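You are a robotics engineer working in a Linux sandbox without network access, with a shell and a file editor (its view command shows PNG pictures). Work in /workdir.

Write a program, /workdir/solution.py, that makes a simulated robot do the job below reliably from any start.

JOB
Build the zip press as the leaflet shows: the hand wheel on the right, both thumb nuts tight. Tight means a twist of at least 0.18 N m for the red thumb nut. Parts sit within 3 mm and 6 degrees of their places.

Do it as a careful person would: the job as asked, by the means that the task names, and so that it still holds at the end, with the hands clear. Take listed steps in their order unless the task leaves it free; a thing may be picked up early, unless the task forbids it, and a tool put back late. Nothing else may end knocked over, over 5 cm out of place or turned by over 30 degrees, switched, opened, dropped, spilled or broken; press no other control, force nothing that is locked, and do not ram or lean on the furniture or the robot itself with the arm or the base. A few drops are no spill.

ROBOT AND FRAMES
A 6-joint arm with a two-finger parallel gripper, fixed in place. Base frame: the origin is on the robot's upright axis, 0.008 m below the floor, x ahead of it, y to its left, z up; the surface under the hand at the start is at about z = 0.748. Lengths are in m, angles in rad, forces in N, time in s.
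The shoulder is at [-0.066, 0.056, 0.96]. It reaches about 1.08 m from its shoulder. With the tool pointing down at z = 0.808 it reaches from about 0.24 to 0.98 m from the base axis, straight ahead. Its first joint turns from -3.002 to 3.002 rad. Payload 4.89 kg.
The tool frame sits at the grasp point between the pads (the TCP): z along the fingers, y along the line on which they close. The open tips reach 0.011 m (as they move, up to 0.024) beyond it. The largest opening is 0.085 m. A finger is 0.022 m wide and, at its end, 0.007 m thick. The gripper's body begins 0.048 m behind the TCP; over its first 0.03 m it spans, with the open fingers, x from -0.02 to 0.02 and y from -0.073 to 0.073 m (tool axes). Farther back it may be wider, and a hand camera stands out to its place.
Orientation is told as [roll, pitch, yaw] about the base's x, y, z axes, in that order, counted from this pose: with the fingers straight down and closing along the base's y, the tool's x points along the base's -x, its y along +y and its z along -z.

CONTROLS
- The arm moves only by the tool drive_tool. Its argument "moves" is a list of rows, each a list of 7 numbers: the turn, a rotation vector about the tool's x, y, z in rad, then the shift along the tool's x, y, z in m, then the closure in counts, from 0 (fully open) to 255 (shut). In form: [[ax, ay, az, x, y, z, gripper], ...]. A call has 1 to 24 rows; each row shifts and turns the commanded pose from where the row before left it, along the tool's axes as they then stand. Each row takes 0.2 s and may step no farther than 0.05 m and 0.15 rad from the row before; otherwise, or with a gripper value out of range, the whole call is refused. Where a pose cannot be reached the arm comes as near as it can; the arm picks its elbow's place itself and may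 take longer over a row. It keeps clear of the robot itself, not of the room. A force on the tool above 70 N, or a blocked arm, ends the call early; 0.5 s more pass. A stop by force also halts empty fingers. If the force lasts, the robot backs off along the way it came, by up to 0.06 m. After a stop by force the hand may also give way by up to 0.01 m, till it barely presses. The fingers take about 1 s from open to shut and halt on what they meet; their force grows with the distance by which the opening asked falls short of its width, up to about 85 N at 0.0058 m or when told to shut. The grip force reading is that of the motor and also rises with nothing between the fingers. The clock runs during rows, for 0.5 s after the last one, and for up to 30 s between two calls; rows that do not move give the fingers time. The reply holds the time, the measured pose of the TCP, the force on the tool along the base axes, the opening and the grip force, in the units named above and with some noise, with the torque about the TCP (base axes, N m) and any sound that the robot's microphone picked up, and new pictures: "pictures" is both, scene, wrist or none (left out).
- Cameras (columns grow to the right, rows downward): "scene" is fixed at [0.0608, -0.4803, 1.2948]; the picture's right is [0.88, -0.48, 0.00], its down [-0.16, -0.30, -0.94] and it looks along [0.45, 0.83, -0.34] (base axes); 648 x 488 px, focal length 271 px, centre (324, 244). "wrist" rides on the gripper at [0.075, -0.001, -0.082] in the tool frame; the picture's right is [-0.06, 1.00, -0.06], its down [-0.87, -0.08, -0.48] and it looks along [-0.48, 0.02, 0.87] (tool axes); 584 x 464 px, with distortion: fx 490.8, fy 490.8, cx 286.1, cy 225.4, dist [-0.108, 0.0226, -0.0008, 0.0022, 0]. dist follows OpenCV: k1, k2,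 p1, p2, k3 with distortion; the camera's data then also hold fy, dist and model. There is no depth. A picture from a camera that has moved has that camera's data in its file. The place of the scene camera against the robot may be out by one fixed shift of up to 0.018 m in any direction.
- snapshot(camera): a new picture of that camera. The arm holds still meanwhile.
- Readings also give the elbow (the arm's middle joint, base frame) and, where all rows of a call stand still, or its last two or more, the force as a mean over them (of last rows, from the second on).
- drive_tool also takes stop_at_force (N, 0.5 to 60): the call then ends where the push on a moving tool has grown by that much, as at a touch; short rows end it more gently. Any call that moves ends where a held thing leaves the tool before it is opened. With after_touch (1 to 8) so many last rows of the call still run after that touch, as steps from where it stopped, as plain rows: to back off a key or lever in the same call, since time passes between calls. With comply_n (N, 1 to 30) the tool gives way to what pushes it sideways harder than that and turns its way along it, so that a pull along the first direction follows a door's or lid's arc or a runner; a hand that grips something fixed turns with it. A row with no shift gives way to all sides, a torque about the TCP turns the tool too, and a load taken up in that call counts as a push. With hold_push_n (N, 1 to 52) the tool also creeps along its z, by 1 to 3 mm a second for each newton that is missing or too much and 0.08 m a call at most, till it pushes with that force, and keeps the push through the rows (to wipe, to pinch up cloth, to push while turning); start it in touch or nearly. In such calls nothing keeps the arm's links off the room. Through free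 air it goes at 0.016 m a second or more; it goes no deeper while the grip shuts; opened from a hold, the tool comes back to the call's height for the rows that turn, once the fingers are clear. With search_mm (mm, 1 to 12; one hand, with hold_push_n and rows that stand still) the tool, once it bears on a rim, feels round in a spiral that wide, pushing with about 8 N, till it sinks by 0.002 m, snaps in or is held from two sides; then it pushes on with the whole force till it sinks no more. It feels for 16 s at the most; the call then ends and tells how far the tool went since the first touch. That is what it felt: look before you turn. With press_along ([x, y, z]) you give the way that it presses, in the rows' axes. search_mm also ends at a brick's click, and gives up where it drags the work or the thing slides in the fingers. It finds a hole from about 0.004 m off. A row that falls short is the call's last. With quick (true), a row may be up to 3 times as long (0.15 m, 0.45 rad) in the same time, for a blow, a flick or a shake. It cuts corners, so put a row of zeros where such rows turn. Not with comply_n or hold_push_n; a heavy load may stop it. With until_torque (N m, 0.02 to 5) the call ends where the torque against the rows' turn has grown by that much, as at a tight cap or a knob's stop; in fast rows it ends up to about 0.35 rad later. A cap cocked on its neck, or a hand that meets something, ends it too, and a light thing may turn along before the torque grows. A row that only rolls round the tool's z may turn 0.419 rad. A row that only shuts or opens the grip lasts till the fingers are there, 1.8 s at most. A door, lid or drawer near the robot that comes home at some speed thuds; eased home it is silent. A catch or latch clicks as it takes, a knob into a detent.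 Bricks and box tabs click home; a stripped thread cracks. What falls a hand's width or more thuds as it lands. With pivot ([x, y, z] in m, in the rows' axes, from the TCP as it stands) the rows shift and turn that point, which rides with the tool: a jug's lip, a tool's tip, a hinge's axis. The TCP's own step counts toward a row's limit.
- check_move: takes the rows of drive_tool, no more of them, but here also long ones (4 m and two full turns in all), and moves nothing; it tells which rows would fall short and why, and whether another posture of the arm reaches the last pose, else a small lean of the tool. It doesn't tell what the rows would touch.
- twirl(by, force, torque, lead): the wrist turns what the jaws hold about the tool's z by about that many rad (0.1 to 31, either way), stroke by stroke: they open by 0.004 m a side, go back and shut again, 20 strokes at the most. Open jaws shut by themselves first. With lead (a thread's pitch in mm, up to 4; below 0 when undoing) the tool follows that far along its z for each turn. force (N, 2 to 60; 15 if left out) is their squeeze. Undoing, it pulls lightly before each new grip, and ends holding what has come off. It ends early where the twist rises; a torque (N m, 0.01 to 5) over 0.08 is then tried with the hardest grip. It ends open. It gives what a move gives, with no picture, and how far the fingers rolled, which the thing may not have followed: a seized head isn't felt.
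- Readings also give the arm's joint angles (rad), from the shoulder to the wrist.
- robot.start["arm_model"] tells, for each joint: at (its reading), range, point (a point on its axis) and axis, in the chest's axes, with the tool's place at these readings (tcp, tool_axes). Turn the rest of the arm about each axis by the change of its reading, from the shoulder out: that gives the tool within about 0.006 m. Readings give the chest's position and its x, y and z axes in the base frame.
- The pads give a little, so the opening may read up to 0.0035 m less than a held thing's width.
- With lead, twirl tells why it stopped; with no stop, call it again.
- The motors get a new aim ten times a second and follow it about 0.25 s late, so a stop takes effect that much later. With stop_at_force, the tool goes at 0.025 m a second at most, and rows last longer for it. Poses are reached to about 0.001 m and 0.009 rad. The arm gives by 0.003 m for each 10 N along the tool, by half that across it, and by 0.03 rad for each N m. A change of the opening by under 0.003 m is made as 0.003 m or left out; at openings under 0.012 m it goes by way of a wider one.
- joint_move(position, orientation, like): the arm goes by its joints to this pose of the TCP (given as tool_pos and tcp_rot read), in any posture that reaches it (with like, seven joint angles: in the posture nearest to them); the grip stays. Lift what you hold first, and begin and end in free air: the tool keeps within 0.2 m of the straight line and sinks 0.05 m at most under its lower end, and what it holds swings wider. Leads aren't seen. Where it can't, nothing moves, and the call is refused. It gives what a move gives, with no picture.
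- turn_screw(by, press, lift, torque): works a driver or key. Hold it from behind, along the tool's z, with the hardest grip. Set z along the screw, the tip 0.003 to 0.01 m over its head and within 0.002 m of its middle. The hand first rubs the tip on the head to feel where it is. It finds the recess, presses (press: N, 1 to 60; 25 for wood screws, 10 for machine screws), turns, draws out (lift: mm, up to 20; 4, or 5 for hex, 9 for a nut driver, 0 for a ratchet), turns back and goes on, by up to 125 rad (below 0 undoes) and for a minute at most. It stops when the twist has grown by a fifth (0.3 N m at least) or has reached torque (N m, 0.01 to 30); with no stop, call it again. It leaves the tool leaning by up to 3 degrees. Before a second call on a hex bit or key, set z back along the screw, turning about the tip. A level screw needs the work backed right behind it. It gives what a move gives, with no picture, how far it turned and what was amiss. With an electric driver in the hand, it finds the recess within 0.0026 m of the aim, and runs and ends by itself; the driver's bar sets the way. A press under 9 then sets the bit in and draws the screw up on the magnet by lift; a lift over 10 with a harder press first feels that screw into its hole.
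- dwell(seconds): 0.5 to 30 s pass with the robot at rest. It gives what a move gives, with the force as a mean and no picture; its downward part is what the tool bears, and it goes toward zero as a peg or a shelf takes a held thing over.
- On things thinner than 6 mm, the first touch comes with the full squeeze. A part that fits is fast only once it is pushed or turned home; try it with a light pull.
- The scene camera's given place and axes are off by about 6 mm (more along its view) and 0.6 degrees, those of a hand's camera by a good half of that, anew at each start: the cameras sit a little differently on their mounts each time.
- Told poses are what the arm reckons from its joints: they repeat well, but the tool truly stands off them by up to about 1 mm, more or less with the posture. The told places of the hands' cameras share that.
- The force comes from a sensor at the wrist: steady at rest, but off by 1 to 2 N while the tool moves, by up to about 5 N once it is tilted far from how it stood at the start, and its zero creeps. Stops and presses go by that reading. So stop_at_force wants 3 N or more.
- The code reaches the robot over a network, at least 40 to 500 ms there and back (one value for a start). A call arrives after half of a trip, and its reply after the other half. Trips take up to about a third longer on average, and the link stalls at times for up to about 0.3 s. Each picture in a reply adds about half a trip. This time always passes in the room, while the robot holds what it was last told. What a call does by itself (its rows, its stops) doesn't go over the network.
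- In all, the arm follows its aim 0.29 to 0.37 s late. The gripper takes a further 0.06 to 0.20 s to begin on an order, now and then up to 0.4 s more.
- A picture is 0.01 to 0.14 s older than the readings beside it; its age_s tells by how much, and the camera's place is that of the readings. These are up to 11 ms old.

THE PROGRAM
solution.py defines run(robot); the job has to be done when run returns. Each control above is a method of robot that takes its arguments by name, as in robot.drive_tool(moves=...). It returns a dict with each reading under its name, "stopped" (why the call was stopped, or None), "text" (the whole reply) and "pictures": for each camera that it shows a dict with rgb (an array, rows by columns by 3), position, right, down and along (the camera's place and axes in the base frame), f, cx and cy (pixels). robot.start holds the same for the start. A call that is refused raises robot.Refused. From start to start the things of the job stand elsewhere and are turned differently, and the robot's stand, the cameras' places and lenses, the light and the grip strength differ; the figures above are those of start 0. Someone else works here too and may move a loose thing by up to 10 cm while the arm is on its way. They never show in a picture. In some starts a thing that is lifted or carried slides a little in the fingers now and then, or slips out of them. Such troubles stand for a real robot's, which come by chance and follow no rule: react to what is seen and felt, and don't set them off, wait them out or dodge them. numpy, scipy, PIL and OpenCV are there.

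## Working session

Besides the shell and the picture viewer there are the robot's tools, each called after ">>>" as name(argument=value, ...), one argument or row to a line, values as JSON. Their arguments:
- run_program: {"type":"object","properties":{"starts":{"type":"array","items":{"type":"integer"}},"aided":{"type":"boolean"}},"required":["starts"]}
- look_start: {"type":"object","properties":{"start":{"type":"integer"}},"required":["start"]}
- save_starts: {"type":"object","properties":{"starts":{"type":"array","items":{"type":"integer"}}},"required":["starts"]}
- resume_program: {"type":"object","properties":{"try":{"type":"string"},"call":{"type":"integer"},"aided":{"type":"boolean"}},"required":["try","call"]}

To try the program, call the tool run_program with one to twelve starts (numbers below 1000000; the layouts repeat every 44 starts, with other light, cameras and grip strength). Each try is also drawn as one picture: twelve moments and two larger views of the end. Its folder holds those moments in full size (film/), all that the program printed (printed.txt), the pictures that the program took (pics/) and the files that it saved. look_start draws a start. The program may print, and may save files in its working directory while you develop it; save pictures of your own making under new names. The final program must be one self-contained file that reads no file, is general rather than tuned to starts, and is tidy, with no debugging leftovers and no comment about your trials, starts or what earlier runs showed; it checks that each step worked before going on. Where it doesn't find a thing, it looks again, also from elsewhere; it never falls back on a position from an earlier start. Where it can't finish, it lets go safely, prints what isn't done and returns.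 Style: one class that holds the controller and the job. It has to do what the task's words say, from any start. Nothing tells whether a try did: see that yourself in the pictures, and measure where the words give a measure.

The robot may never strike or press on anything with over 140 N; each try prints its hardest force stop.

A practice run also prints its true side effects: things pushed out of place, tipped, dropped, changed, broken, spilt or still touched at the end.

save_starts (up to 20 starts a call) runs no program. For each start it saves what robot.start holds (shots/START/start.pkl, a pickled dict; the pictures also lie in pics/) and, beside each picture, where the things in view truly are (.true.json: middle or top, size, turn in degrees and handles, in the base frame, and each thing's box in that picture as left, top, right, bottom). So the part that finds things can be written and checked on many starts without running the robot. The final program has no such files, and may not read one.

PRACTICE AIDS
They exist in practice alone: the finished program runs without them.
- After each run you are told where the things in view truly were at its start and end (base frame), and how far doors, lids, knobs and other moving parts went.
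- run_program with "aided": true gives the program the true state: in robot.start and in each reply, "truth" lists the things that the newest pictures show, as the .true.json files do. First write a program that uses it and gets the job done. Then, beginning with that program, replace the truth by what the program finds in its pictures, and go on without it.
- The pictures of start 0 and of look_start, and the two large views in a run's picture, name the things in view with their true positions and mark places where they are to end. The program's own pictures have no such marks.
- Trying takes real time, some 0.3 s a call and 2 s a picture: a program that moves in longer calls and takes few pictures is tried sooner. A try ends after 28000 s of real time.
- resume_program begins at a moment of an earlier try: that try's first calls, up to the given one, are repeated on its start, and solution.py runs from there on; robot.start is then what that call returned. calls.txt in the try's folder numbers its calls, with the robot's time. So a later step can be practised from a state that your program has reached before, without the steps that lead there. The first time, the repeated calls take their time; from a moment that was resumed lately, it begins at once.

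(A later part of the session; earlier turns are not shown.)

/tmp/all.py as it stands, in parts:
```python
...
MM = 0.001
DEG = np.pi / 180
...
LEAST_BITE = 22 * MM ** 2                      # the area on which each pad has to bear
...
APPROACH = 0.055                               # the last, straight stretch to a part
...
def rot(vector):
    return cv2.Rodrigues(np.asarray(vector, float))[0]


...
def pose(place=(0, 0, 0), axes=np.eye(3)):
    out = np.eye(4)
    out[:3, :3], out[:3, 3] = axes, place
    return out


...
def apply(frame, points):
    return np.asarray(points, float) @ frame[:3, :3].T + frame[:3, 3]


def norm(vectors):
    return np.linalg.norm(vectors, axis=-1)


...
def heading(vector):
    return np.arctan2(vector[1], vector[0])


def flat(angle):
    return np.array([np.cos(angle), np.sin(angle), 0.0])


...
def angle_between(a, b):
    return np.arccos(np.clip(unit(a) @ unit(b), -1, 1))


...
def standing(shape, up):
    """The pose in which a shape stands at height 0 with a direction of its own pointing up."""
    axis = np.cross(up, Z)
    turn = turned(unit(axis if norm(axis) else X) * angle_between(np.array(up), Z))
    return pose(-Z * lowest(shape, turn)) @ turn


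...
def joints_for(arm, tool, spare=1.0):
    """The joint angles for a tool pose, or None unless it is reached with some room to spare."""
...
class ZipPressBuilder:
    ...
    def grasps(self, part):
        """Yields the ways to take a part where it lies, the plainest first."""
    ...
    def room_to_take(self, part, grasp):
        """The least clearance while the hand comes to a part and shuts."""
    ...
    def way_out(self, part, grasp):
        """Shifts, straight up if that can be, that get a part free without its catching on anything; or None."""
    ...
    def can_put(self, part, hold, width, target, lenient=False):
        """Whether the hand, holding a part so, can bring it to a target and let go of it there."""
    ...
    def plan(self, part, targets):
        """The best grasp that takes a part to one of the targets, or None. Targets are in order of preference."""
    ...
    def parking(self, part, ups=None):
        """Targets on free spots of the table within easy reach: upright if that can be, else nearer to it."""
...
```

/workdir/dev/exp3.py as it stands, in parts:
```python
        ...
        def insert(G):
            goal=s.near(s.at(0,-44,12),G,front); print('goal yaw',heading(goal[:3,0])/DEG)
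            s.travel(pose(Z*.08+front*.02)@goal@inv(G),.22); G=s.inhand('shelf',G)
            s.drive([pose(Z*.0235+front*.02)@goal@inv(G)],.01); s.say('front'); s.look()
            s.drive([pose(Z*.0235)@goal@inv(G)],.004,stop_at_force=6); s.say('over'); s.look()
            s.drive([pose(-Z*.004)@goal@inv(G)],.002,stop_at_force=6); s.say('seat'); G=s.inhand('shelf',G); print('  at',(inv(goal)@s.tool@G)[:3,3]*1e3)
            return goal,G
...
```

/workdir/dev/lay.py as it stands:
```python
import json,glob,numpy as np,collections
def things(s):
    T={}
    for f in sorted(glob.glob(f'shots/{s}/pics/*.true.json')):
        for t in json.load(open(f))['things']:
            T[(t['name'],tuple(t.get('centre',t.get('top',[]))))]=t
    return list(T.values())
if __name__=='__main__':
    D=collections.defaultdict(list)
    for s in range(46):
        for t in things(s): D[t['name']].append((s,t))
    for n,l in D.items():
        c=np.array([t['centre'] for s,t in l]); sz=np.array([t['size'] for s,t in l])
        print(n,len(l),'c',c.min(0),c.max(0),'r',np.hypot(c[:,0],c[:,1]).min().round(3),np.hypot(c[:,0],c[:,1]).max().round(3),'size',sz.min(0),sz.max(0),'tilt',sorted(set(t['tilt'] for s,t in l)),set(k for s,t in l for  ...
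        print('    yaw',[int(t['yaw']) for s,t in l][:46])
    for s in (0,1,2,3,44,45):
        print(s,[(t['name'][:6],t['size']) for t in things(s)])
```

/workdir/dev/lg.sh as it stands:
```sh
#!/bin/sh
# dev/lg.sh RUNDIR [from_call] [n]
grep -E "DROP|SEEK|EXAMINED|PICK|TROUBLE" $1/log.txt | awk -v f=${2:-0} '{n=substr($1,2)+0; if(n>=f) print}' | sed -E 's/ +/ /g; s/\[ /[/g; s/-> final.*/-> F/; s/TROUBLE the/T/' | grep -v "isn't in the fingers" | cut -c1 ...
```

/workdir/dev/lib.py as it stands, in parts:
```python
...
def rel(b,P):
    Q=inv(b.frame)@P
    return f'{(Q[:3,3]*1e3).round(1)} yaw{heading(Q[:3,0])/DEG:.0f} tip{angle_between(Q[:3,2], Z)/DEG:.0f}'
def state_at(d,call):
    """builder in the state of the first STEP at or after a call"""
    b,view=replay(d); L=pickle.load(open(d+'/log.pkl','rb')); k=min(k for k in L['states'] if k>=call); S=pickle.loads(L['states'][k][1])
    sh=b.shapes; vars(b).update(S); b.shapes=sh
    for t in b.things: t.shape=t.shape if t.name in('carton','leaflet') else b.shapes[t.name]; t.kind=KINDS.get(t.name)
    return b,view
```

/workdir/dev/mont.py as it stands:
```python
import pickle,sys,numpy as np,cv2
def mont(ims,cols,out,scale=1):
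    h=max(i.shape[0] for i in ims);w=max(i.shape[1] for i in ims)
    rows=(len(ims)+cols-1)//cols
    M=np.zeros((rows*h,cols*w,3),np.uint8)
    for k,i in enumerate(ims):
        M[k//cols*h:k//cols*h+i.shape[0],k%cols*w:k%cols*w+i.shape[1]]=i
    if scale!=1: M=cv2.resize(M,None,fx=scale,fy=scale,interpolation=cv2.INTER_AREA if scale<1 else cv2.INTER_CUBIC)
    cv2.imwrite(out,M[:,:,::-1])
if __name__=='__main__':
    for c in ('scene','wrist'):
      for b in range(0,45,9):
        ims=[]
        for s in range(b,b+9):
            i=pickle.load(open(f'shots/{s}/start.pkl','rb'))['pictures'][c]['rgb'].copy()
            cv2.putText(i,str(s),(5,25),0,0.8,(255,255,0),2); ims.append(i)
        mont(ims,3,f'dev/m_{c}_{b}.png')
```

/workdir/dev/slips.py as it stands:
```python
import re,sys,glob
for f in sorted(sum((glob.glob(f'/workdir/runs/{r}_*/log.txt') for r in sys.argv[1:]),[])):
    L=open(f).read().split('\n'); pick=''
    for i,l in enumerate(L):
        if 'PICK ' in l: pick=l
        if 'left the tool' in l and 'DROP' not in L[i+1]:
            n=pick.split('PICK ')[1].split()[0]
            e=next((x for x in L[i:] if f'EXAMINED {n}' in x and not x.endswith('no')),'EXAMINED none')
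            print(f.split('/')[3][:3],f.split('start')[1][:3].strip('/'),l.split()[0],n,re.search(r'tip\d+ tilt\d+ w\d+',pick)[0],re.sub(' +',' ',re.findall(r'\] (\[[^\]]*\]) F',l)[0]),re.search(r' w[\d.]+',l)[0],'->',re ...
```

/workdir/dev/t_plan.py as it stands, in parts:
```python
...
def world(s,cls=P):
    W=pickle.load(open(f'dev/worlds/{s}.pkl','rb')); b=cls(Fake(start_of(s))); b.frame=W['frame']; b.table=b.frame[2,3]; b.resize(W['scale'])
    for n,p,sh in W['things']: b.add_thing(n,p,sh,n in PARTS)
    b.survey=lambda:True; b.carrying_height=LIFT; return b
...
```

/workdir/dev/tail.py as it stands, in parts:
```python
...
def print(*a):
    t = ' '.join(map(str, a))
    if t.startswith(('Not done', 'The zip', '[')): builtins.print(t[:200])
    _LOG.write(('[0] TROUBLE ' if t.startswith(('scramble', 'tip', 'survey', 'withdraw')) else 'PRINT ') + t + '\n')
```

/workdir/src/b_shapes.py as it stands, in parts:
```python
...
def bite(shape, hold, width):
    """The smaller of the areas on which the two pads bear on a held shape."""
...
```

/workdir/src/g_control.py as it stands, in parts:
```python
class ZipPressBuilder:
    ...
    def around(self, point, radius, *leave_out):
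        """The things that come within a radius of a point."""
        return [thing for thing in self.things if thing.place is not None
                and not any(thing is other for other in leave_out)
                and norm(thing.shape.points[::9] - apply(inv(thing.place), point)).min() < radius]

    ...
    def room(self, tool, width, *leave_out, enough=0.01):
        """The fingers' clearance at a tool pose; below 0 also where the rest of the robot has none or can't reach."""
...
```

>>> run_program(
  starts=[81,82,83,84,85,86,87,88,89,90,91,92],
)

```text
start 81: the program ran to its end; ended at 842 s after 262 calls; force stops 0; side effects: none; picture: runs/027_start81/film.png
truly, at the start (base frame, m): blue bearing block middle [0.519, 0.568, 0.755], turned -164.0 degrees; blue bearing block middle [0.552, 0.5, 0.755], turned 151.0 degrees; blue bearing block middle [0.309, 0.381, 0.755], turned -161.0 degrees; blue bearing block middle [0.411, 0.679, 0.755], turned -24.0 degrees; silver drive roller middle [0.642, 0.172, 0.77], turned -18.0 degrees; orange rubber roller middle [0.342, 0.579, 0.77], turned -34.0 degrees; yellow bridge plate middle [0.737, 0.274, 0.75], turned -35.0 degrees; white feed shelf middle [0.596, 0.436, 0.761], turned 137.0 degrees; red thumb nut middle [0.343, 0.684, 0.748], turned 7.0 degrees; red thumb nut middle [0.444, 0.739, 0.748], turned 75.0 degrees; tumbler middle [0.435, 0.185, 0.787], turned -66.0 degrees; wooden roller rest middle [0.628, 0.176, 0.757], turned -18.0 degrees; wooden roller rest middle [0.341, 0.578, 0.757], turned -34.0 degrees
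truly, at the end (base frame, m): blue bearing block middle [0.523, 0.378, 0.767], turned 132.0 degrees; blue bearing block middle [0.445, 0.464, 0.767], turned 132.0 degrees; blue bearing block middle [0.446, 0.464, 0.795], turned 132.0 degrees; blue bearing block middle [0.523, 0.379, 0.795], turned -48.0 degrees; silver drive roller middle [0.494, 0.411, 0.775], turned -48.0 degrees; yellow bridge plate middle [0.485, 0.421, 0.82], turned -48.0 degrees; white feed shelf middle [0.453, 0.393, 0.773], turned 132.0 degrees; red thumb nut middle [0.458, 0.475, 0.837], turned -11.0 degrees; red thumb nut middle [0.511, 0.367, 0.837], turned 48.0 degrees; tumbler middle [0.435, 0.185, 0.787], turned -66.0 degrees; wooden roller rest middle [0.341, 0.578, 0.757], turned -34.0 degrees; wooden roller rest middle [0.628, 0.176, 0.757], turned -18.0 degrees; leaflet middle [0.719, 0.673, 0.864], turned -50.0 degrees
The zip press is built.
[0] parks, cpu 88

start 82: the program ran to its end; ended at 780 s after 246 calls; force stops 0; side effects: none; picture: runs/027_start82/film.png
truly, at the start (base frame, m): blue bearing block middle [0.559, 0.545, 0.763], turned 180.0 degrees; blue bearing block middle [0.661, 0.633, 0.763], turned 146.0 degrees; blue bearing block middle [0.485, 0.723, 0.763], turned -152.0 degrees; blue bearing block middle [0.538, 0.676, 0.763], turned -144.0 degrees; silver drive roller middle [0.783, 0.209, 0.778], turned -57.0 degrees; orange rubber roller middle [0.418, 0.655, 0.778], turned -71.0 degrees; yellow bridge plate middle [0.61, 0.267, 0.757], turned -138.0 degrees; white feed shelf middle [0.853, 0.364, 0.769], turned -132.0 degrees; red thumb nut middle [0.704, 0.547, 0.756], turned 124.0 degrees; red thumb nut middle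 [0.647, 0.548, 0.756], turned 20.0 degrees; wooden roller rest middle [0.775, 0.22, 0.764], turned -57.0 degrees
truly, at the end (base frame, m): blue bearing block middle [0.589, 0.498, 0.774], turned 133.0 degrees; blue bearing block middle [0.67, 0.411, 0.774], turned 133.0 degrees; silver drive roller middle [0.639, 0.444, 0.783], turned -47.0 degrees; yellow bridge plate middle [0.629, 0.455, 0.829], turned 133.0 degrees; white feed shelf middle [0.598, 0.425, 0.781], turned -47.0 degrees; red thumb nut middle [0.657, 0.399, 0.846], turned 41.0 degrees; red thumb nut middle [0.602, 0.51, 0.846], turned -86.0 degrees; wooden roller rest middle [0.775, 0.22, 0.764], turned -57.0 degrees; wooden roller rest middle [0.419, 0.656, 0.764], turned -71.0 degrees; tumbler middle [0.277, 0.513, 0.794], turned -130.0 degrees; leaflet middle [0.879, 0.685, 0.885], turned -46.0 degrees
The zip press is built.
[0] parks, cpu 82

start 83: the program ran to its end; ended at 903 s after 280 calls; force stops 0; side effects: none; picture: runs/027_start83/film.png
truly, at the start (base frame, m): blue bearing block middle [0.575, 0.325, 0.761], turned 148.0 degrees; blue bearing block middle [0.524, 0.595, 0.761], turned 26.0 degrees; blue bearing block middle [0.451, 0.333, 0.761], turned 124.0 degrees; blue bearing block middle [0.342, 0.299, 0.761], turned -47.0 degrees; silver drive roller middle [0.667, 0.251, 0.775], turned -52.0 degrees; orange rubber roller middle [0.426, 0.718, 0.775], turned -44.0 degrees; yellow bridge plate middle [0.627, 0.573, 0.756], turned -121.0 degrees; white feed shelf middle [0.712, 0.468, 0.767], turned 131.0 degrees; red thumb nut middle [0.408, 0.596, 0.754], turned 84.0 degrees; red thumb nut middle [0.588, 0.863, 0.754], turned 58.0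 degrees; wooden roller rest middle [0.658, 0.261, 0.762], turned -52.0 degrees
truly, at the end (base frame, m): blue bearing block middle [0.594, 0.442, 0.772], turned 140.0 degrees; blue bearing block middle [0.509, 0.515, 0.772], turned -40.0 degrees; silver drive roller middle [0.561, 0.47, 0.78], turned -40.0 degrees; yellow bridge plate middle [0.552, 0.479, 0.823], turned 140.0 degrees; white feed shelf middle [0.525, 0.447, 0.778], turned 140.0 degrees; red thumb nut middle [0.519, 0.527, 0.84], turned 102.0 degrees; red thumb nut middle [0.583, 0.43, 0.84], turned 66.0 degrees; tumbler middle [0.3, 0.492, 0.793], turned -6.0 degrees; wooden roller rest middle [0.658, 0.261, 0.762], turned -52.0 degrees; wooden roller rest middle [0.427, 0.719, 0.762], turned -44.0 degrees; leaflet middle [0.785, 0.703, 0.871], turned -41.0 degrees
The zip press is built.
[2] parks, cpu 111

start 84: the program ran to its end; ended at 886 s after 265 calls; force stops 0; side effects: none; picture: runs/027_start84/film.png
truly, at the start (base frame, m): blue bearing block middle [0.598, 0.735, 0.761], turned 11.0 degrees; blue bearing block middle [0.525, 0.735, 0.761], turned 25.0 degrees; blue bearing block middle [0.45, 0.404, 0.761], turned -6.0 degrees; blue bearing block middle [0.575, 0.534, 0.761], turned 169.0 degrees; silver drive roller middle [0.787, 0.132, 0.776], turned -73.0 degrees; orange rubber roller middle [0.595, 0.642, 0.776], turned -45.0 degrees; yellow bridge plate middle [0.813, 0.269, 0.756], turned -40.0 degrees; white feed shelf middle [0.836, 0.366, 0.767], turned 103.0 degrees; red thumb nut middle [0.84, 0.523, 0.754], turned -113.0 degrees; red thumb nut middle [0.731, 0.736, 0.754], turned 142.0 degrees; wooden roller rest middle [0.596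, 0.642, 0.763], turned -45.0 degrees
truly, at the end (base frame, m): blue bearing block middle [0.664, 0.472, 0.801], turned -52.0 degrees; blue bearing block middle [0.734, 0.382, 0.773], turned -52.0 degrees; blue bearing block middle [0.664, 0.472, 0.773], turned 128.0 degrees; silver drive roller middle [0.708, 0.416, 0.781], turned -52.0 degrees; yellow bridge plate middle [0.699, 0.427, 0.825], turned -52.0 degrees; white feed shelf middle [0.666, 0.401, 0.779], turned 128.0 degrees; red thumb nut middle [0.676, 0.482, 0.842], turned 178.0 degrees; red thumb nut middle [0.721, 0.372, 0.842], turned -43.0 degrees; tumbler middle [0.619, 0.148, 0.793], turned -73.0 degrees; wooden roller rest middle [0.596, 0.643, 0.763], turned -46.0 degrees; wooden roller rest middle [0.782, 0.145, 0.763], turned -73.0 degrees; leaflet middle [0.965, 0.647, 0.87], turned -54.0 degrees
The zip press is built.
[1] parks, cpu 89

start 85: the program ran to its end; ended at 802 s after 240 calls; force stops 0; side effects: none; picture: runs/027_start85/film.png
truly, at the start (base frame, m): blue bearing block middle [0.547, 0.606, 0.758], turned 154.0 degrees; blue bearing block middle [0.261, 0.418, 0.758], turned 24.0 degrees; blue bearing block middle [0.256, 0.604, 0.758], turned -90.0 degrees; blue bearing block middle [0.435, 0.586, 0.758], turned -37.0 degrees; silver drive roller middle [0.622, 0.194, 0.773], turned -44.0 degrees; orange rubber roller middle [0.298, 0.723, 0.773], turned -29.0 degrees; yellow bridge plate middle [0.694, 0.392, 0.753], turned 165.0 degrees; white feed shelf middle [0.531, 0.318, 0.764], turned -100.0 degrees; red thumb nut middle [0.459, 0.68, 0.751], turned 62.0 degrees; red thumb nut middle [0.486, 0.78, 0.751], turned 39.0 degrees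; wooden roller rest middle [0.612, 0.203, 0.76], turned -44.0 degrees; tumbler middle [0.411, 0.152, 0.79], turned 15.0 degrees; leaflet middle [0.721, 0.653, 0.881], turned -37.0 degrees
truly, at the end (base frame, m): blue bearing block middle [0.514, 0.423, 0.77], turned 137.0 degrees; blue bearing block middle [0.429, 0.502, 0.799], turned -43.0 degrees; blue bearing block middle [0.429, 0.502, 0.77], turned -43.0 degrees; silver drive roller middle [0.482, 0.453, 0.778], turned -43.0 degrees; yellow bridge plate middle [0.472, 0.463, 0.823], turned 137.0 degrees; white feed shelf middle [0.442, 0.432, 0.776], turned -42.0 degrees; red thumb nut middle [0.44, 0.514, 0.84], turned -15.0 degrees; red thumb nut middle [0.502, 0.411, 0.84], turned -175.0 degrees; tumbler middle [0.411, 0.152, 0.79], turned 15.0 degrees; wooden roller rest middle [0.612, 0.203, 0.76], turned -44.0 degrees; leaflet middle [0.724, 0.654, 0.881], turned -38.0 degrees; wooden roller rest middle [0.298, 0.724, 0.76], turned -29.0 degrees
The zip press is built.
[0] parks, cpu 85

start 86: the program ran to its end; ended at 1000 s after 270 calls; force stops 0; side effects: none; picture: runs/027_start86/film.png
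truly, at the start (base frame, m): blue bearing block middle [0.902, 0.313, 0.761], turned -11.0 degrees; blue bearing block middle [0.537, 0.345, 0.761], turned 3.0 degrees; blue bearing block middle [0.456, 0.576, 0.761], turned -66.0 degrees; blue bearing block middle [0.66, 0.522, 0.761], turned 132.0 degrees; silver drive roller middle [0.89, 0.117, 0.777], turned -63.0 degrees; orange rubber roller middle [0.51, 0.612, 0.777], turned -66.0 degrees; yellow bridge plate middle [0.676, 0.184, 0.756], turned -176.0 degrees; white feed shelf middle [0.802, 0.383, 0.768], turned -58.0 degrees; red thumb nut middle [0.739, 0.609, 0.754], turned -51.0 degrees; red thumb nut middle [0.618, 0.694, 0.754], turned -75.0 degrees; tumbler middle [0.384, 0.323, 0.792], turned 113.0 degrees
truly, at the end (base frame, m): blue bearing block middle [0.675, 0.444, 0.803], turned -48.0 degrees; blue bearing block middle [0.675, 0.444, 0.773], turned 132.0 degrees; silver drive roller middle [0.725, 0.39, 0.782], turned -48.0 degrees; yellow bridge plate middle [0.716, 0.4, 0.827], turned 132.0 degrees; white feed shelf middle [0.895, 0.41, 0.768], turned -59.0 degrees; red thumb nut middle [0.688, 0.456, 0.845], turned -138.0 degrees; red thumb nut middle [0.742, 0.345, 0.845], turned 175.0 degrees; leaflet middle [0.971, 0.585, 0.888], turned -48.0 degrees; wooden roller rest middle [0.884, 0.13, 0.763], turned -63.0 degrees
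Not done: feed shelf
[1] parks, cpu 121

start 87: the program ran to its end; ended at 739 s after 224 calls; force stops 0; side effects: none; picture: runs/027_start87/film.png
truly, at the start (base frame, m): blue bearing block middle [0.317, 0.459, 0.761], turned -13.0 degrees; blue bearing block middle [0.608, 0.58, 0.761], turned -1.0 degrees; blue bearing block middle [0.525, 0.5, 0.761], turned 66.0 degrees; blue bearing block middle [0.369, 0.436, 0.761], turned 173.0 degrees; silver drive roller middle [0.742, 0.216, 0.776], turned -68.0 degrees; orange rubber roller middle [0.473, 0.597, 0.776], turned -20.0 degrees; yellow bridge plate middle [0.735, 0.486, 0.756], turned 109.0 degrees; white feed shelf middle [0.83, 0.298, 0.767], turned -6.0 degrees; red thumb nut middle [0.585, 0.644, 0.755], turned -99.0 degrees; red thumb nut middle [0.452, 0.781, 0.755], turned -155.0 degrees
truly, at the end (base frame, m): blue bearing block middle [0.665, 0.363, 0.801], turned -44.0 degrees; blue bearing block middle [0.665, 0.363, 0.773], turned -44.0 degrees; blue bearing block middle [0.582, 0.443, 0.773], turned 136.0 degrees; blue bearing block middle [0.582, 0.443, 0.801], turned 136.0 degrees; silver drive roller middle [0.633, 0.394, 0.781], turned -44.0 degrees; yellow bridge plate middle [0.624, 0.403, 0.825], turned -44.0 degrees; white feed shelf middle [0.594, 0.373, 0.779], turned -44.0 degrees; red thumb nut middle [0.593, 0.454, 0.842], turned -170.0 degrees; red thumb nut middle [0.653, 0.351, 0.842], turned 119.0 degrees; wooden roller rest middle [0.737, 0.229, 0.763], turned -68.0 degrees; tumbler middle [0.582, 0.136, 0.793], turned 92.0 degrees; wooden roller rest middle [0.473, 0.597, 0.763], turned -20.0 degrees; leaflet middle [0.789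, 0.736, 0.878], turned -43.0 degrees
The zip press is built.
[0] parks, cpu 75

start 88: the program ran to its end; ended at 957 s after 308 calls; force stops 0; side effects: none; picture: runs/027_start88/film.png
truly, at the start (base frame, m): blue bearing block middle [0.355, 0.839, 0.762], turned 129.0 degrees; blue bearing block middle [0.624, 0.539, 0.762], turned -95.0 degrees; blue bearing block middle [0.397, 0.641, 0.762], turned -166.0 degrees; blue bearing block middle [0.222, 0.378, 0.762], turned 112.0 degrees; silver drive roller middle [0.495, 0.233, 0.778], turned -76.0 degrees; orange rubber roller middle [0.293, 0.675, 0.778], turned -28.0 degrees; yellow bridge plate middle [0.62, 0.337, 0.757], turned -39.0 degrees; white feed shelf middle [0.839, 0.318, 0.769], turned 36.0 degrees; red thumb nut middle [0.57, 0.602, 0.756], turned 171.0 degrees; red thumb nut middle [0.477, 0.678, 0.756], turned 2.0 degrees; wooden roller rest middle [0.491, 0.246, 0.764], turned -76.0 degrees; tumbler middle [0.229, 0.512, 0.794], turned -22.0 degrees
truly, at the end (base frame, m): blue bearing block middle [0.536, 0.415, 0.804], turned 134.0 degrees; blue bearing block middle [0.452, 0.5, 0.774], turned -46.0 degrees; blue bearing block middle [0.536, 0.415, 0.774], turned 134.0 degrees; blue bearing block middle [0.452, 0.501, 0.804], turned 134.0 degrees; silver drive roller middle [0.503, 0.447, 0.783], turned -46.0 degrees; yellow bridge plate middle [0.494, 0.457, 0.829], turned -45.0 degrees; white feed shelf middle [0.462, 0.428, 0.781], turned 134.0 degrees; red thumb nut middle [0.465, 0.513, 0.847], turned 123.0 degrees; red thumb nut middle [0.523, 0.404, 0.847], turned -56.0 degrees; wooden roller rest middle [0.49, 0.246, 0.764], turned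 -76.0 degrees; tumbler middle [0.229, 0.512, 0.794], turned -22.0 degrees; wooden roller rest middle [0.293, 0.675, 0.764], turned -28.0 degrees; leaflet middle [0.664, 0.733, 0.877], turned -37.0 degrees
The zip press is built.
[1] parks, cpu 123

start 89: the program ran to its end; ended at 831 s after 242 calls; force stops 0; side effects: none; picture: runs/027_start89/film.png
truly, at the start (base frame, m): blue bearing block middle [0.384, 0.407, 0.745], turned 72.0 degrees; blue bearing block middle [0.545, 0.769, 0.745], turned 160.0 degrees; blue bearing block middle [0.325, 0.849, 0.745], turned 51.0 degrees; blue bearing block middle [0.241, 0.789, 0.745], turned 95.0 degrees; silver drive roller middle [0.777, 0.275, 0.76], turned -54.0 degrees; orange rubber roller middle [0.416, 0.611, 0.76], turned -79.0 degrees; yellow bridge plate middle [0.503, 0.194, 0.74], turned -36.0 degrees; white feed shelf middle [0.706, 0.431, 0.751], turned 78.0 degrees
truly, at the end (base frame, m): blue bearing block middle [0.527, 0.52, 0.757], turned 133.0 degrees; blue bearing block middle [0.605, 0.435, 0.757], turned 133.0 degrees; silver drive roller middle [0.576, 0.466, 0.765], turned -47.0 degrees; orange rubber roller middle [0.566, 0.476, 0.794], turned 133.0 degrees; yellow bridge plate middle [0.566, 0.477, 0.81], turned -47.0 degrees; white feed shelf middle [0.535, 0.448, 0.763], turned 133.0 degrees; red thumb nut middle [0.539, 0.531, 0.827], turned 89.0 degrees; red thumb nut middle [0.592, 0.423, 0.827], turned 146.0 degrees; wooden roller rest middle [0.417, 0.611, 0.747], turned -79.0 degrees; wooden roller rest middle [0.768, 0.285, 0.747], turned -54.0 degrees; leaflet middle [0.804, 0.662, 0.858], turned -56.0 degrees; tumbler middle [0.245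, 0.497, 0.777], turned -89.0 degrees
The zip press is built.
[0] parks, cpu 82

start 90: the program ran to its end; ended at 975 s after 304 calls; force stops 0; side effects: none; picture: runs/027_start90/film.png
truly, at the start (base frame, m): blue bearing block middle [0.679, 0.292, 0.759], turned 45.0 degrees; blue bearing block middle [0.394, 0.36, 0.759], turned 4.0 degrees; blue bearing block middle [0.423, 0.463, 0.759], turned 116.0 degrees; blue bearing block middle [0.287, 0.627, 0.759], turned 117.0 degrees; silver drive roller middle [0.784, 0.141, 0.775], turned -35.0 degrees; orange rubber roller middle [0.332, 0.531, 0.775], turned -18.0 degrees; yellow bridge plate middle [0.83, 0.259, 0.754], turned -93.0 degrees; white feed shelf middle [0.654, 0.449, 0.766], turned 17.0 degrees; red thumb nut middle [0.536, 0.492, 0.753], turned -16.0 degrees; red thumb nut middle [0.488, 0.61, 0.753], turned 96.0 degrees; wooden roller rest middle [0.772, 0.149, 0.761], turned -35.0 degrees
truly, at the end (base frame, m): blue bearing block middle [0.532, 0.389, 0.771], turned 134.0 degrees; blue bearing block middle [0.612, 0.305, 0.771], turned -46.0 degrees; blue bearing block middle [0.532, 0.389, 0.8], turned 134.0 degrees; silver drive roller middle [0.581, 0.338, 0.779], turned -46.0 degrees; yellow bridge plate middle [0.572, 0.348, 0.824], turned 134.0 degrees; white feed shelf middle [0.54, 0.318, 0.777], turned -47.0 degrees; red thumb nut middle [0.544, 0.4, 0.841], turned 160.0 degrees; red thumb nut middle [0.6, 0.293, 0.841], turned -116.0 degrees; wooden roller rest middle [0.769, 0.15, 0.761], turned -36.0 degrees; leaflet middle [0.793, 0.582, 0.868], turned -45.0 degrees; wooden roller rest middle [0.332, 0.532, 0.761], turned -18.0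 degrees
The zip press is built.
[0] parks, cpu 109

start 91: the program ran to its end; ended at 947 s after 263 calls; force stops 0; side effects: none; picture: runs/027_start91/film.png
truly, at the start (base frame, m): blue bearing block middle [0.71, 0.438, 0.747], turned 66.0 degrees; blue bearing block middle [0.557, 0.78, 0.747], turned 121.0 degrees; blue bearing block middle [0.379, 0.563, 0.747], turned -71.0 degrees; blue bearing block middle [0.434, 0.469, 0.747], turned -13.0 degrees; silver drive roller middle [0.779, 0.311, 0.762], turned -48.0 degrees; orange rubber roller middle [0.457, 0.613, 0.762], turned -57.0 degrees; yellow bridge plate middle [0.611, 0.184, 0.742], turned -73.0 degrees; white feed shelf middle [0.567, 0.554, 0.753], turned 46.0 degrees; red thumb nut middle [0.575, 0.684, 0.74], turned 72.0 degrees; red thumb nut middle [0.436, 0.761, 0.74], turned -157.0 degrees; tumbler middle [0.336, 0.344, 0.779], turned 94.0 degrees
truly, at the end (base frame, m): blue bearing block middle [0.593, 0.439, 0.758], turned 134.0 degrees; blue bearing block middle [0.592, 0.439, 0.786], turned -46.0 degrees; blue bearing block middle [0.67, 0.358, 0.758], turned -46.0 degrees; silver drive roller middle [0.641, 0.388, 0.766], turned -46.0 degrees; yellow bridge plate middle [0.631, 0.397, 0.81], turned -46.0 degrees; white feed shelf middle [0.602, 0.37, 0.764], turned 134.0 degrees; red thumb nut middle [0.604, 0.45, 0.826], turned 76.0 degrees; red thumb nut middle [0.658, 0.346, 0.826], turned -174.0 degrees; wooden roller rest middle [0.77, 0.32, 0.749], turned -48.0 degrees; tumbler middle [0.336, 0.344, 0.779], turned 94.0 degrees; wooden roller rest middle [0.458, 0.614, 0.749], turned -57.0 degrees; leaflet middle [0.895, 0.598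, 0.86], turned -35.0 degrees
The zip press is built.
[1] parks, cpu 96

start 92: the program ran to its end; ended at 899 s after 232 calls; force stops 0; side effects: none; picture: runs/027_start92/film.png
truly, at the start (base frame, m): blue bearing block middle [0.741, 0.517, 0.763], turned 44.0 degrees; blue bearing block middle [0.312, 0.529, 0.763], turned -100.0 degrees; blue bearing block middle [0.405, 0.433, 0.763], turned 158.0 degrees; blue bearing block middle [0.565, 0.56, 0.763], turned -33.0 degrees; silver drive roller middle [0.825, 0.262, 0.778], turned -74.0 degrees; orange rubber roller middle [0.44, 0.617, 0.778], turned -79.0 degrees; yellow bridge plate middle [0.538, 0.186, 0.758], turned -50.0 degrees; white feed shelf middle [0.515, 0.326, 0.769], turned 157.0 degrees; red thumb nut middle [0.695, 0.61, 0.756], turned -3.0 degrees; red thumb nut middle [0.631, 0.596, 0.756], turned 110.0 degrees
truly, at the end (base frame, m): blue bearing block middle [0.6, 0.482, 0.774], turned 133.0 degrees; blue bearing block middle [0.68, 0.397, 0.774], turned -47.0 degrees; silver drive roller middle [0.65, 0.429, 0.783], turned -47.0 degrees; yellow bridge plate middle [0.64, 0.439, 0.828], turned -47.0 degrees; white feed shelf middle [0.609, 0.41, 0.781], turned 133.0 degrees; red thumb nut middle [0.667, 0.385, 0.845], turned 62.0 degrees; red thumb nut middle [0.612, 0.493, 0.845], turned -170.0 degrees; wooden roller rest middle [0.44, 0.617, 0.765], turned -79.0 degrees; wooden roller rest middle [0.821, 0.275, 0.765], turned -74.0 degrees; tumbler middle [0.275, 0.349, 0.794], turned -79.0 degrees; leaflet middle [0.927, 0.645, 0.881], turned -44.0 degrees
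The zip press is built.
[0] parks, cpu 80
```

```bash
cd /workdir; dev/lg.sh runs/027_start86 200 100 | tail -20; for s in 81 82 83 84 85 87 88 89 90 91 92; do echo "== $s"; dev/lg.sh runs/027_start$s 0 100 | grep -v -- "-> F"; done; python3 dev/slips.py 027
```

```text
[209 p73 497s] PICK nut [-139.7 157.7 0. ] yaw47 tip0 tilt0 w26/38 cost0.2 -> F
[232 p78 719s] PICK nut [-283.7 124.8 0. ] yaw47 tip0 tilt0 w26/38 cost0.2 -> F
[256 p83 949s] PICK-PRESS shelf [112.5 140.1 -0. ] yaw-11 tip0
[256 p83 949s] T feed shelf can't be taken as it lies
[259 p84 960s] PICK-PRESS shelf [112.5 140.2 0. ] yaw-11 tip0
[259 p84 960s] T feed shelf can't be taken as it lies
[262 p85 970s] PICK-PRESS shelf [112.4 140. -0. ] yaw-11 tip0
[262 p85 970s] T feed shelf can't be taken as it lies
[265 p86 980s] PICK-PRESS shelf [112.4 140.3 -0. ] yaw-11 tip0
[265 p86 980s] T feed shelf can't be taken as it lies
[268 p87 992s] PICK-PRESS shelf [112.6 139.9 -0. ] yaw-11 tip0
[268 p87 992s] T feed shelf can't be taken as it lies
== 81
[118 p40 242s] T fingers didn't get a proper hold of the bearing block
[128 p44 267s] EXAMINED block [-75.3 -224.4 -0. ] yaw61 tip0
[245 p77 803s] EXAMINED shelf [67.9 93. -0. ] yaw5 tip0
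== 82
[104 p37 211s] T fingers didn't get a proper hold of the bearing block
[114 p41 233s] EXAMINED block [-180.6 21.2 -0. ] yaw82 tip0
== 83
[47 p22 108s] SEEK block
[60 p28 142s] EXAMINED block [-64.6 68.3 0. ] yaw74 tip0
[205 p69 596s] PICK nut [-221.6 316.1 0. ] yaw39 tip0 tilt28 w24/36 cost4.6 -> PARK [-245. -25. -0.] yaw40 tip0
[208 p70 606s] TROUBLE a move ended early (stopped in row 12: the force on the tool changed by as much as was asked; the commanded pose now lies on th
[212 p71 618s] PICK nut [-221.7 316.4 0. ] yaw44 tip0 tilt28 w24/36 cost4.6 -> PARK [-245. -25. -0.] yaw40 tip0
[254 p81 838s] T fingers didn't get a proper hold of the feed shelf
[263 p85 859s] EXAMINED shelf [96.6 152.2 0.2] yaw-8 tip0
== 84
[98 p38 206s] EXAMINED block [-304.6 111.4 -0. ] yaw63 tip0
[203 p65 581s] PICK nut [-223.1 216.3 0. ] yaw51 tip0 tilt20 w25/37 cost3.7 -> PARK [-210. -95. 0.] yaw52 tip0
[247 p77 844s] EXAMINED shelf [132.8 69.2 -0. ] yaw-25 tip0
== 85
[192 p62 531s] Tre is no free way for the hand
== 87
== 88
[77 p30 162s] PICK bridge [174.4 5.4 0. ] yaw7 tip0 tilt0 w50/62 cost1.2 -> PARK [350. -60. 0.] yaw46 tip0
[152 p51 319s] SEEK orange
[165 p57 346s] EXAMINED orange [-295.1 7.6 30.7] yaw17 tip0
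[176 p60 376s] SEEK orange
[189 p66 403s] EXAMINED orange [-201.7 -91.8 14.5] yaw8 tip0
[198 p69 422s] Tre is no free way for the hand
[289 p93 898s] EXAMINED shelf [340.8 149.3 0.1] yaw-98 tip1
== 89
[96 p36 218s] T bearing block is no longer where it was
[105 p40 237s] EXAMINED block [-503. 74.7 -0. ] yaw99 tip0
[147 p53 335s] EXAMINED orange [-200.2 -18.9 29.9] yaw-32 tip0
== 90
[46 p21 90s] T fingers didn't get a proper hold of the bearing block
[57 p25 117s] EXAMINED block [180.1 109.2 -0. ] yaw91 tip0
[100 p38 206s] EXAMINED silver [281.6 9.2 29.9] yaw11 tip0
[108 p40 227s] SEEK silver
[121 p46 255s] EXAMINED silver [282.9 8.9 29.9] yaw11 tip0
[266 p84 888s] SEEK shelf
[279 p90 921s] EXAMINED shelf [5.2 115.4 0. ] yaw55 tip0
[287 p94 941s] EXAMINED shelf [5.1 115.3 0. ] yaw55 tip0
== 91
[112 p41 240s] T bearing block is no longer where it was
[121 p45 256s] EXAMINED block [-405.8 265.4 -0. ] yaw-17 tip0
[121 p45 256s] PICK block [-405.8 265.4 -0. ] yaw-17 tip0 tilt28 w19/31 cost4.1 -> PARK [-245. -130. 0.] yaw91 tip0
[245 p77 894s] EXAMINED shelf [-157.1 61.3 -0.1] yaw93 tip0
== 92
[215 p68 860s] EXAMINED shelf [0.1 -166.5 0. ] yaw24 tip0
027 83 [46 block tip0 tilt0 w19 [-87.8 59.2 76.5]  w14.4 ->   [-64.6 68.3 0. ] yaw74 tip0
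027 86 [46 block tip0 tilt0 w21 [-107.8 31.5 120.1]  w15.6 ->   [-138.7 61.6 -0. ] yaw-9 tip0
027 88 [151 orange tip0 tilt0 w29 [-255. -13.7 82.8]  w23.6 ->   [-295.1 7.6 30.7] yaw17 tip0
027 88 [175 orange tip0 tilt0 w29 [-163.3 -53.2 54.2]  w23.6 ->   [-201.7 -91.8 14.5] yaw8 tip0
027 90 [107 silver tip0 tilt0 w28 [248.5 16.2 98.7]  w23.2 ->   [282.9 8.9 29.9] yaw11 tip0
027 90 [265 shelf tip0 tilt0 w4 [-30.2 29.2 182.4]  w0.0 ->   [ 5.2 115.4 0. ] yaw55 tip0
```

View /workdir/runs/027_start86/film.png

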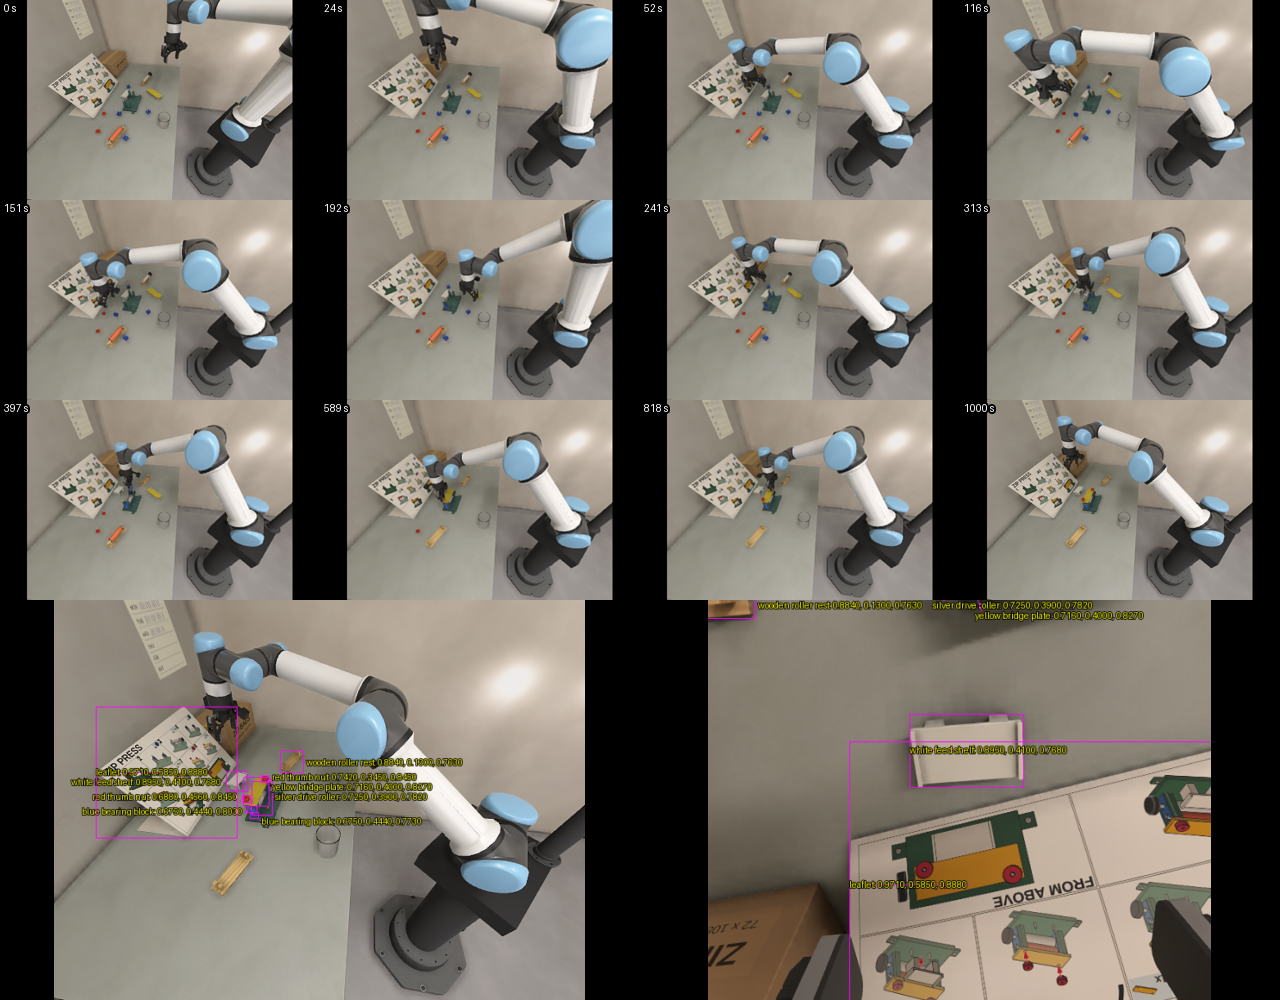

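```bash
cd /workdir && cat > dev/why.py <<'E'
# why.py RUN CALL name : why grasps are rejected
import sys; sys.path.insert(0,'dev')
from lib import *
import collections
b,view=state_at(sys.argv[1],int(sys.argv[2]))
t=[t for t in b.things if t.name==sys.argv[3] and t.loose][0]
print(rel(b,t.place), 'r',norm((t.place[:3,3]-b.arm.base)[:2])); T=b.parking(t); print(len(T),[(x.name,rel(b,x.place)) for x in b.around(t.place[:3,3],.15,t)])
C=collections.defaultdict(collections.Counter)
for g in b.grasps(t):
    along=g.hold[2,:3]; usable=[x for x in T if -x.place[2,:3]@along>np.cos(x.tilt)]
    key=(round(g.width/b.scale*1e3),round(angle_between(g.tool[:3,2],-Z)/DEG))
    if joints_for(b.arm,g.tool) is None: r='reach'
    elif bite(t.shape,g.hold,g.width)<LEAST_BITE: r='bite'
    elif min(b.room(g.tool@pose(-Z*k),g.opening,t) for k in np.linspace(0,APPROACH,4))<MM: r='room'
    elif b.room_to_take(t,g)<MM: r='foul'
    elif b.way_out(t,g) is None: r='out'
    elif not any(b.can_put(t,g.hold,g.width,x) for x in usable): r='put'
    else: r='OK'
    C[key][r]+=1
for k in sorted(C): print(k,dict(C[k]))
E
python3 dev/why.py runs/027_start86 257 shelf
```

```text
[112.5 140.1  -0. ] yaw-11 tip0 r 0.9296268664697072
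96 [('frame', '[0. 0. 0.] yaw0 tip0'), ('leaflet', '[ 34.6 213.2   0.7] yaw0 tip0'), ('silver', '[ 0.   0.  35.6] yaw0 tip0'), ('block', '[59.3 -0.  11.9] yaw0 tip0'), ('block', '[59.3 -0.  41.5] yaw0 tip0')]
(4, 0) {'reach': 16}
(4, 10) {'reach': 18, 'foul': 14}
(4, 20) {'room': 4, 'reach': 18, 'foul': 10}
(4, 28) {'room': 4, 'reach': 20, 'foul': 8}
(4, 35) {'reach': 20, 'room': 4, 'foul': 8}
(4, 45) {'reach': 20, 'room': 4, 'foul': 8}
(4, 55) {'room': 4, 'reach': 20, 'foul': 8}
(39, 0) {'reach': 16}
(39, 10) {'reach': 32}
(39, 20) {'reach': 32}
(39, 28) {'reach': 32}
(39, 35) {'reach': 32}
(39, 45) {'reach': 32}
(39, 55) {'reach': 32}
(50, 0) {'reach': 32}
(50, 10) {'reach': 64}
(50, 20) {'reach': 64}
(50, 28) {'reach': 64}
(50, 35) {'reach': 64}
(50, 45) {'reach': 64}
(50, 55) {'reach': 64}
(72, 0) {'reach': 28, 'foul': 6, 'room': 6}
(72, 10) {'reach': 40, 'room': 14, 'foul': 26}
(72, 20) {'room': 20, 'reach': 40, 'foul': 20}
(72, 28) {'room': 26, 'reach': 40, 'foul': 14}
(72, 35) {'reach': 40, 'room': 40}
(72, 45) {'reach': 40, 'room': 40}
(72, 55) {'room': 20, 'reach': 60}
```

```bash
cd /workdir && cat > dev/t_cover.py <<'E'
# t_cover.py name.. : which upright far poses have a plan (empty table)
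import sys; sys.path.insert(0,'dev')
from t_plan import *
for name in sys.argv[1:]:
    b=world(34); p=[t for t in b.things if t.name==name][0]; b.things=[b.things[0],p]
    h=heading(apply(b.frame,(-.3,.2,0))-b.arm.base); print(name)
    for r in (.92,.95,.98,1.01,1.04,1.07,1.1):
        row=f'{r:.2f}'
        for yaw in np.arange(0,91,15):
            p.place=pose(np.r_[(b.arm.base+r*flat(h))[:2],b.table],rot(Z*(h+np.pi/2+yaw*DEG)))@standing(p.shape,p.kind.ups[0])
            g=b.plan(p,b.parking(p,p.kind.ups[:1]))
            row+='   ----- ' if g is None else f' w{g.width/b.scale*1e3:2.0f}/t{angle_between(g.tool[:3,2],-Z)/DEG:2.0f} '
        print(row,flush=True)
E
(python3 dev/t_cover.py shelf nut > /tmp/a.txt & python3 dev/t_cover.py block bridge orange > /tmp/b.txt; wait); cat /tmp/a.txt /tmp/b.txt
```

```text
shelf
0.92   -----  w 4/t 0  w 4/t 0  w 4/t 0  w 4/t 0  w 4/t 0  w 4/t 0 
0.95   -----  w50/t35  w50/t20  w50/t10  w 4/t 0  w 4/t 0  w 4/t 0 
0.98   -----    -----  w50/t35  w50/t28  w50/t20  w50/t20  w50/t20 
1.01   -----    -----    -----  w50/t28  w50/t28  w50/t28  w50/t28 
1.04   -----    -----    -----  w50/t55  w50/t45  w50/t35  w50/t35 
1.07   -----    -----    -----    -----  w50/t55  w50/t45  w50/t35 
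1.10   -----    -----    -----    -----    -----    -----  w50/t45 
nut
0.92 w26/t10  w26/t10  w26/t10  w26/t10  w26/t10  w26/t10  w26/t10 
0.95 w26/t10  w26/t10  w26/t10  w26/t10  w26/t10  w26/t10  w26/t10 
0.98 w26/t20  w26/t20  w26/t20  w26/t20  w26/t20  w26/t20  w26/t20 
1.01 w26/t28  w26/t28  w26/t28  w26/t28  w26/t28  w26/t28  w26/t28 
1.04 w26/t35  w26/t35  w26/t35  w26/t35  w26/t35  w26/t35  w26/t35 
1.07   -----    -----    -----    -----    -----    -----    ----- 
1.10   -----    -----    -----    -----    -----    -----    ----- 
block
0.92 w21/t10  w21/t10  w21/t10  w21/t10  w21/t10  w21/t10  w29/t10 
0.95 w21/t10  w21/t10  w21/t10  w21/t10  w29/t10  w29/t10  w29/t10 
0.98 w21/t20  w21/t20  w21/t20  w21/t20  w29/t20  w29/t20  w29/t20 
1.01 w21/t28  w21/t28  w21/t28  w21/t35  w29/t28  w29/t28  w29/t28 
1.04 w21/t35  w21/t35  w21/t35    -----  w29/t45  w29/t35  w29/t35 
1.07 w21/t45    -----    -----    -----    -----  w29/t45  w29/t45 
1.10   -----    -----    -----    -----    -----    -----    ----- 
bridge
0.92 w50/t 5  w50/t10  w50/t 0  w50/t 0  w50/t 0  w50/t 0  w50/t 0 
0.95   -----  w50/t11  w50/t20  w50/t10  w50/t10  w50/t10  w50/t10 
0.98   -----    -----  w50/t20  w50/t20  w50/t20  w50/t20  w50/t10 
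1.01   -----    -----  w50/t28  w50/t20  w50/t28  w50/t20  w50/t20 
1.04   -----    -----    -----  w50/t35  w50/t28  w50/t28  w50/t28 
1.07   -----    -----    -----    -----  w50/t35  w50/t28  w50/t28 
1.10   -----    -----    -----    -----  w50/t45  w50/t45  w50/t35 
orange
0.92 w29/t 5  w29/t 0  w29/t 0  w29/t 0  w29/t 0  w29/t 0  w29/t 0 
0.95   -----  w29/t11  w29/t10  w29/t10  w29/t10  w29/t10  w29/t10 
0.98   -----    -----    -----  w29/t20  w29/t20  w29/t10  w29/t10 
1.01   -----    -----    -----    -----  w29/t20  w29/t20  w29/t20 
1.04   -----    -----    -----    -----    -----    -----    ----- 
1.07   -----    -----    -----    -----    -----    -----    ----- 
1.10   -----    -----    -----    -----    -----    -----    ----- 
```

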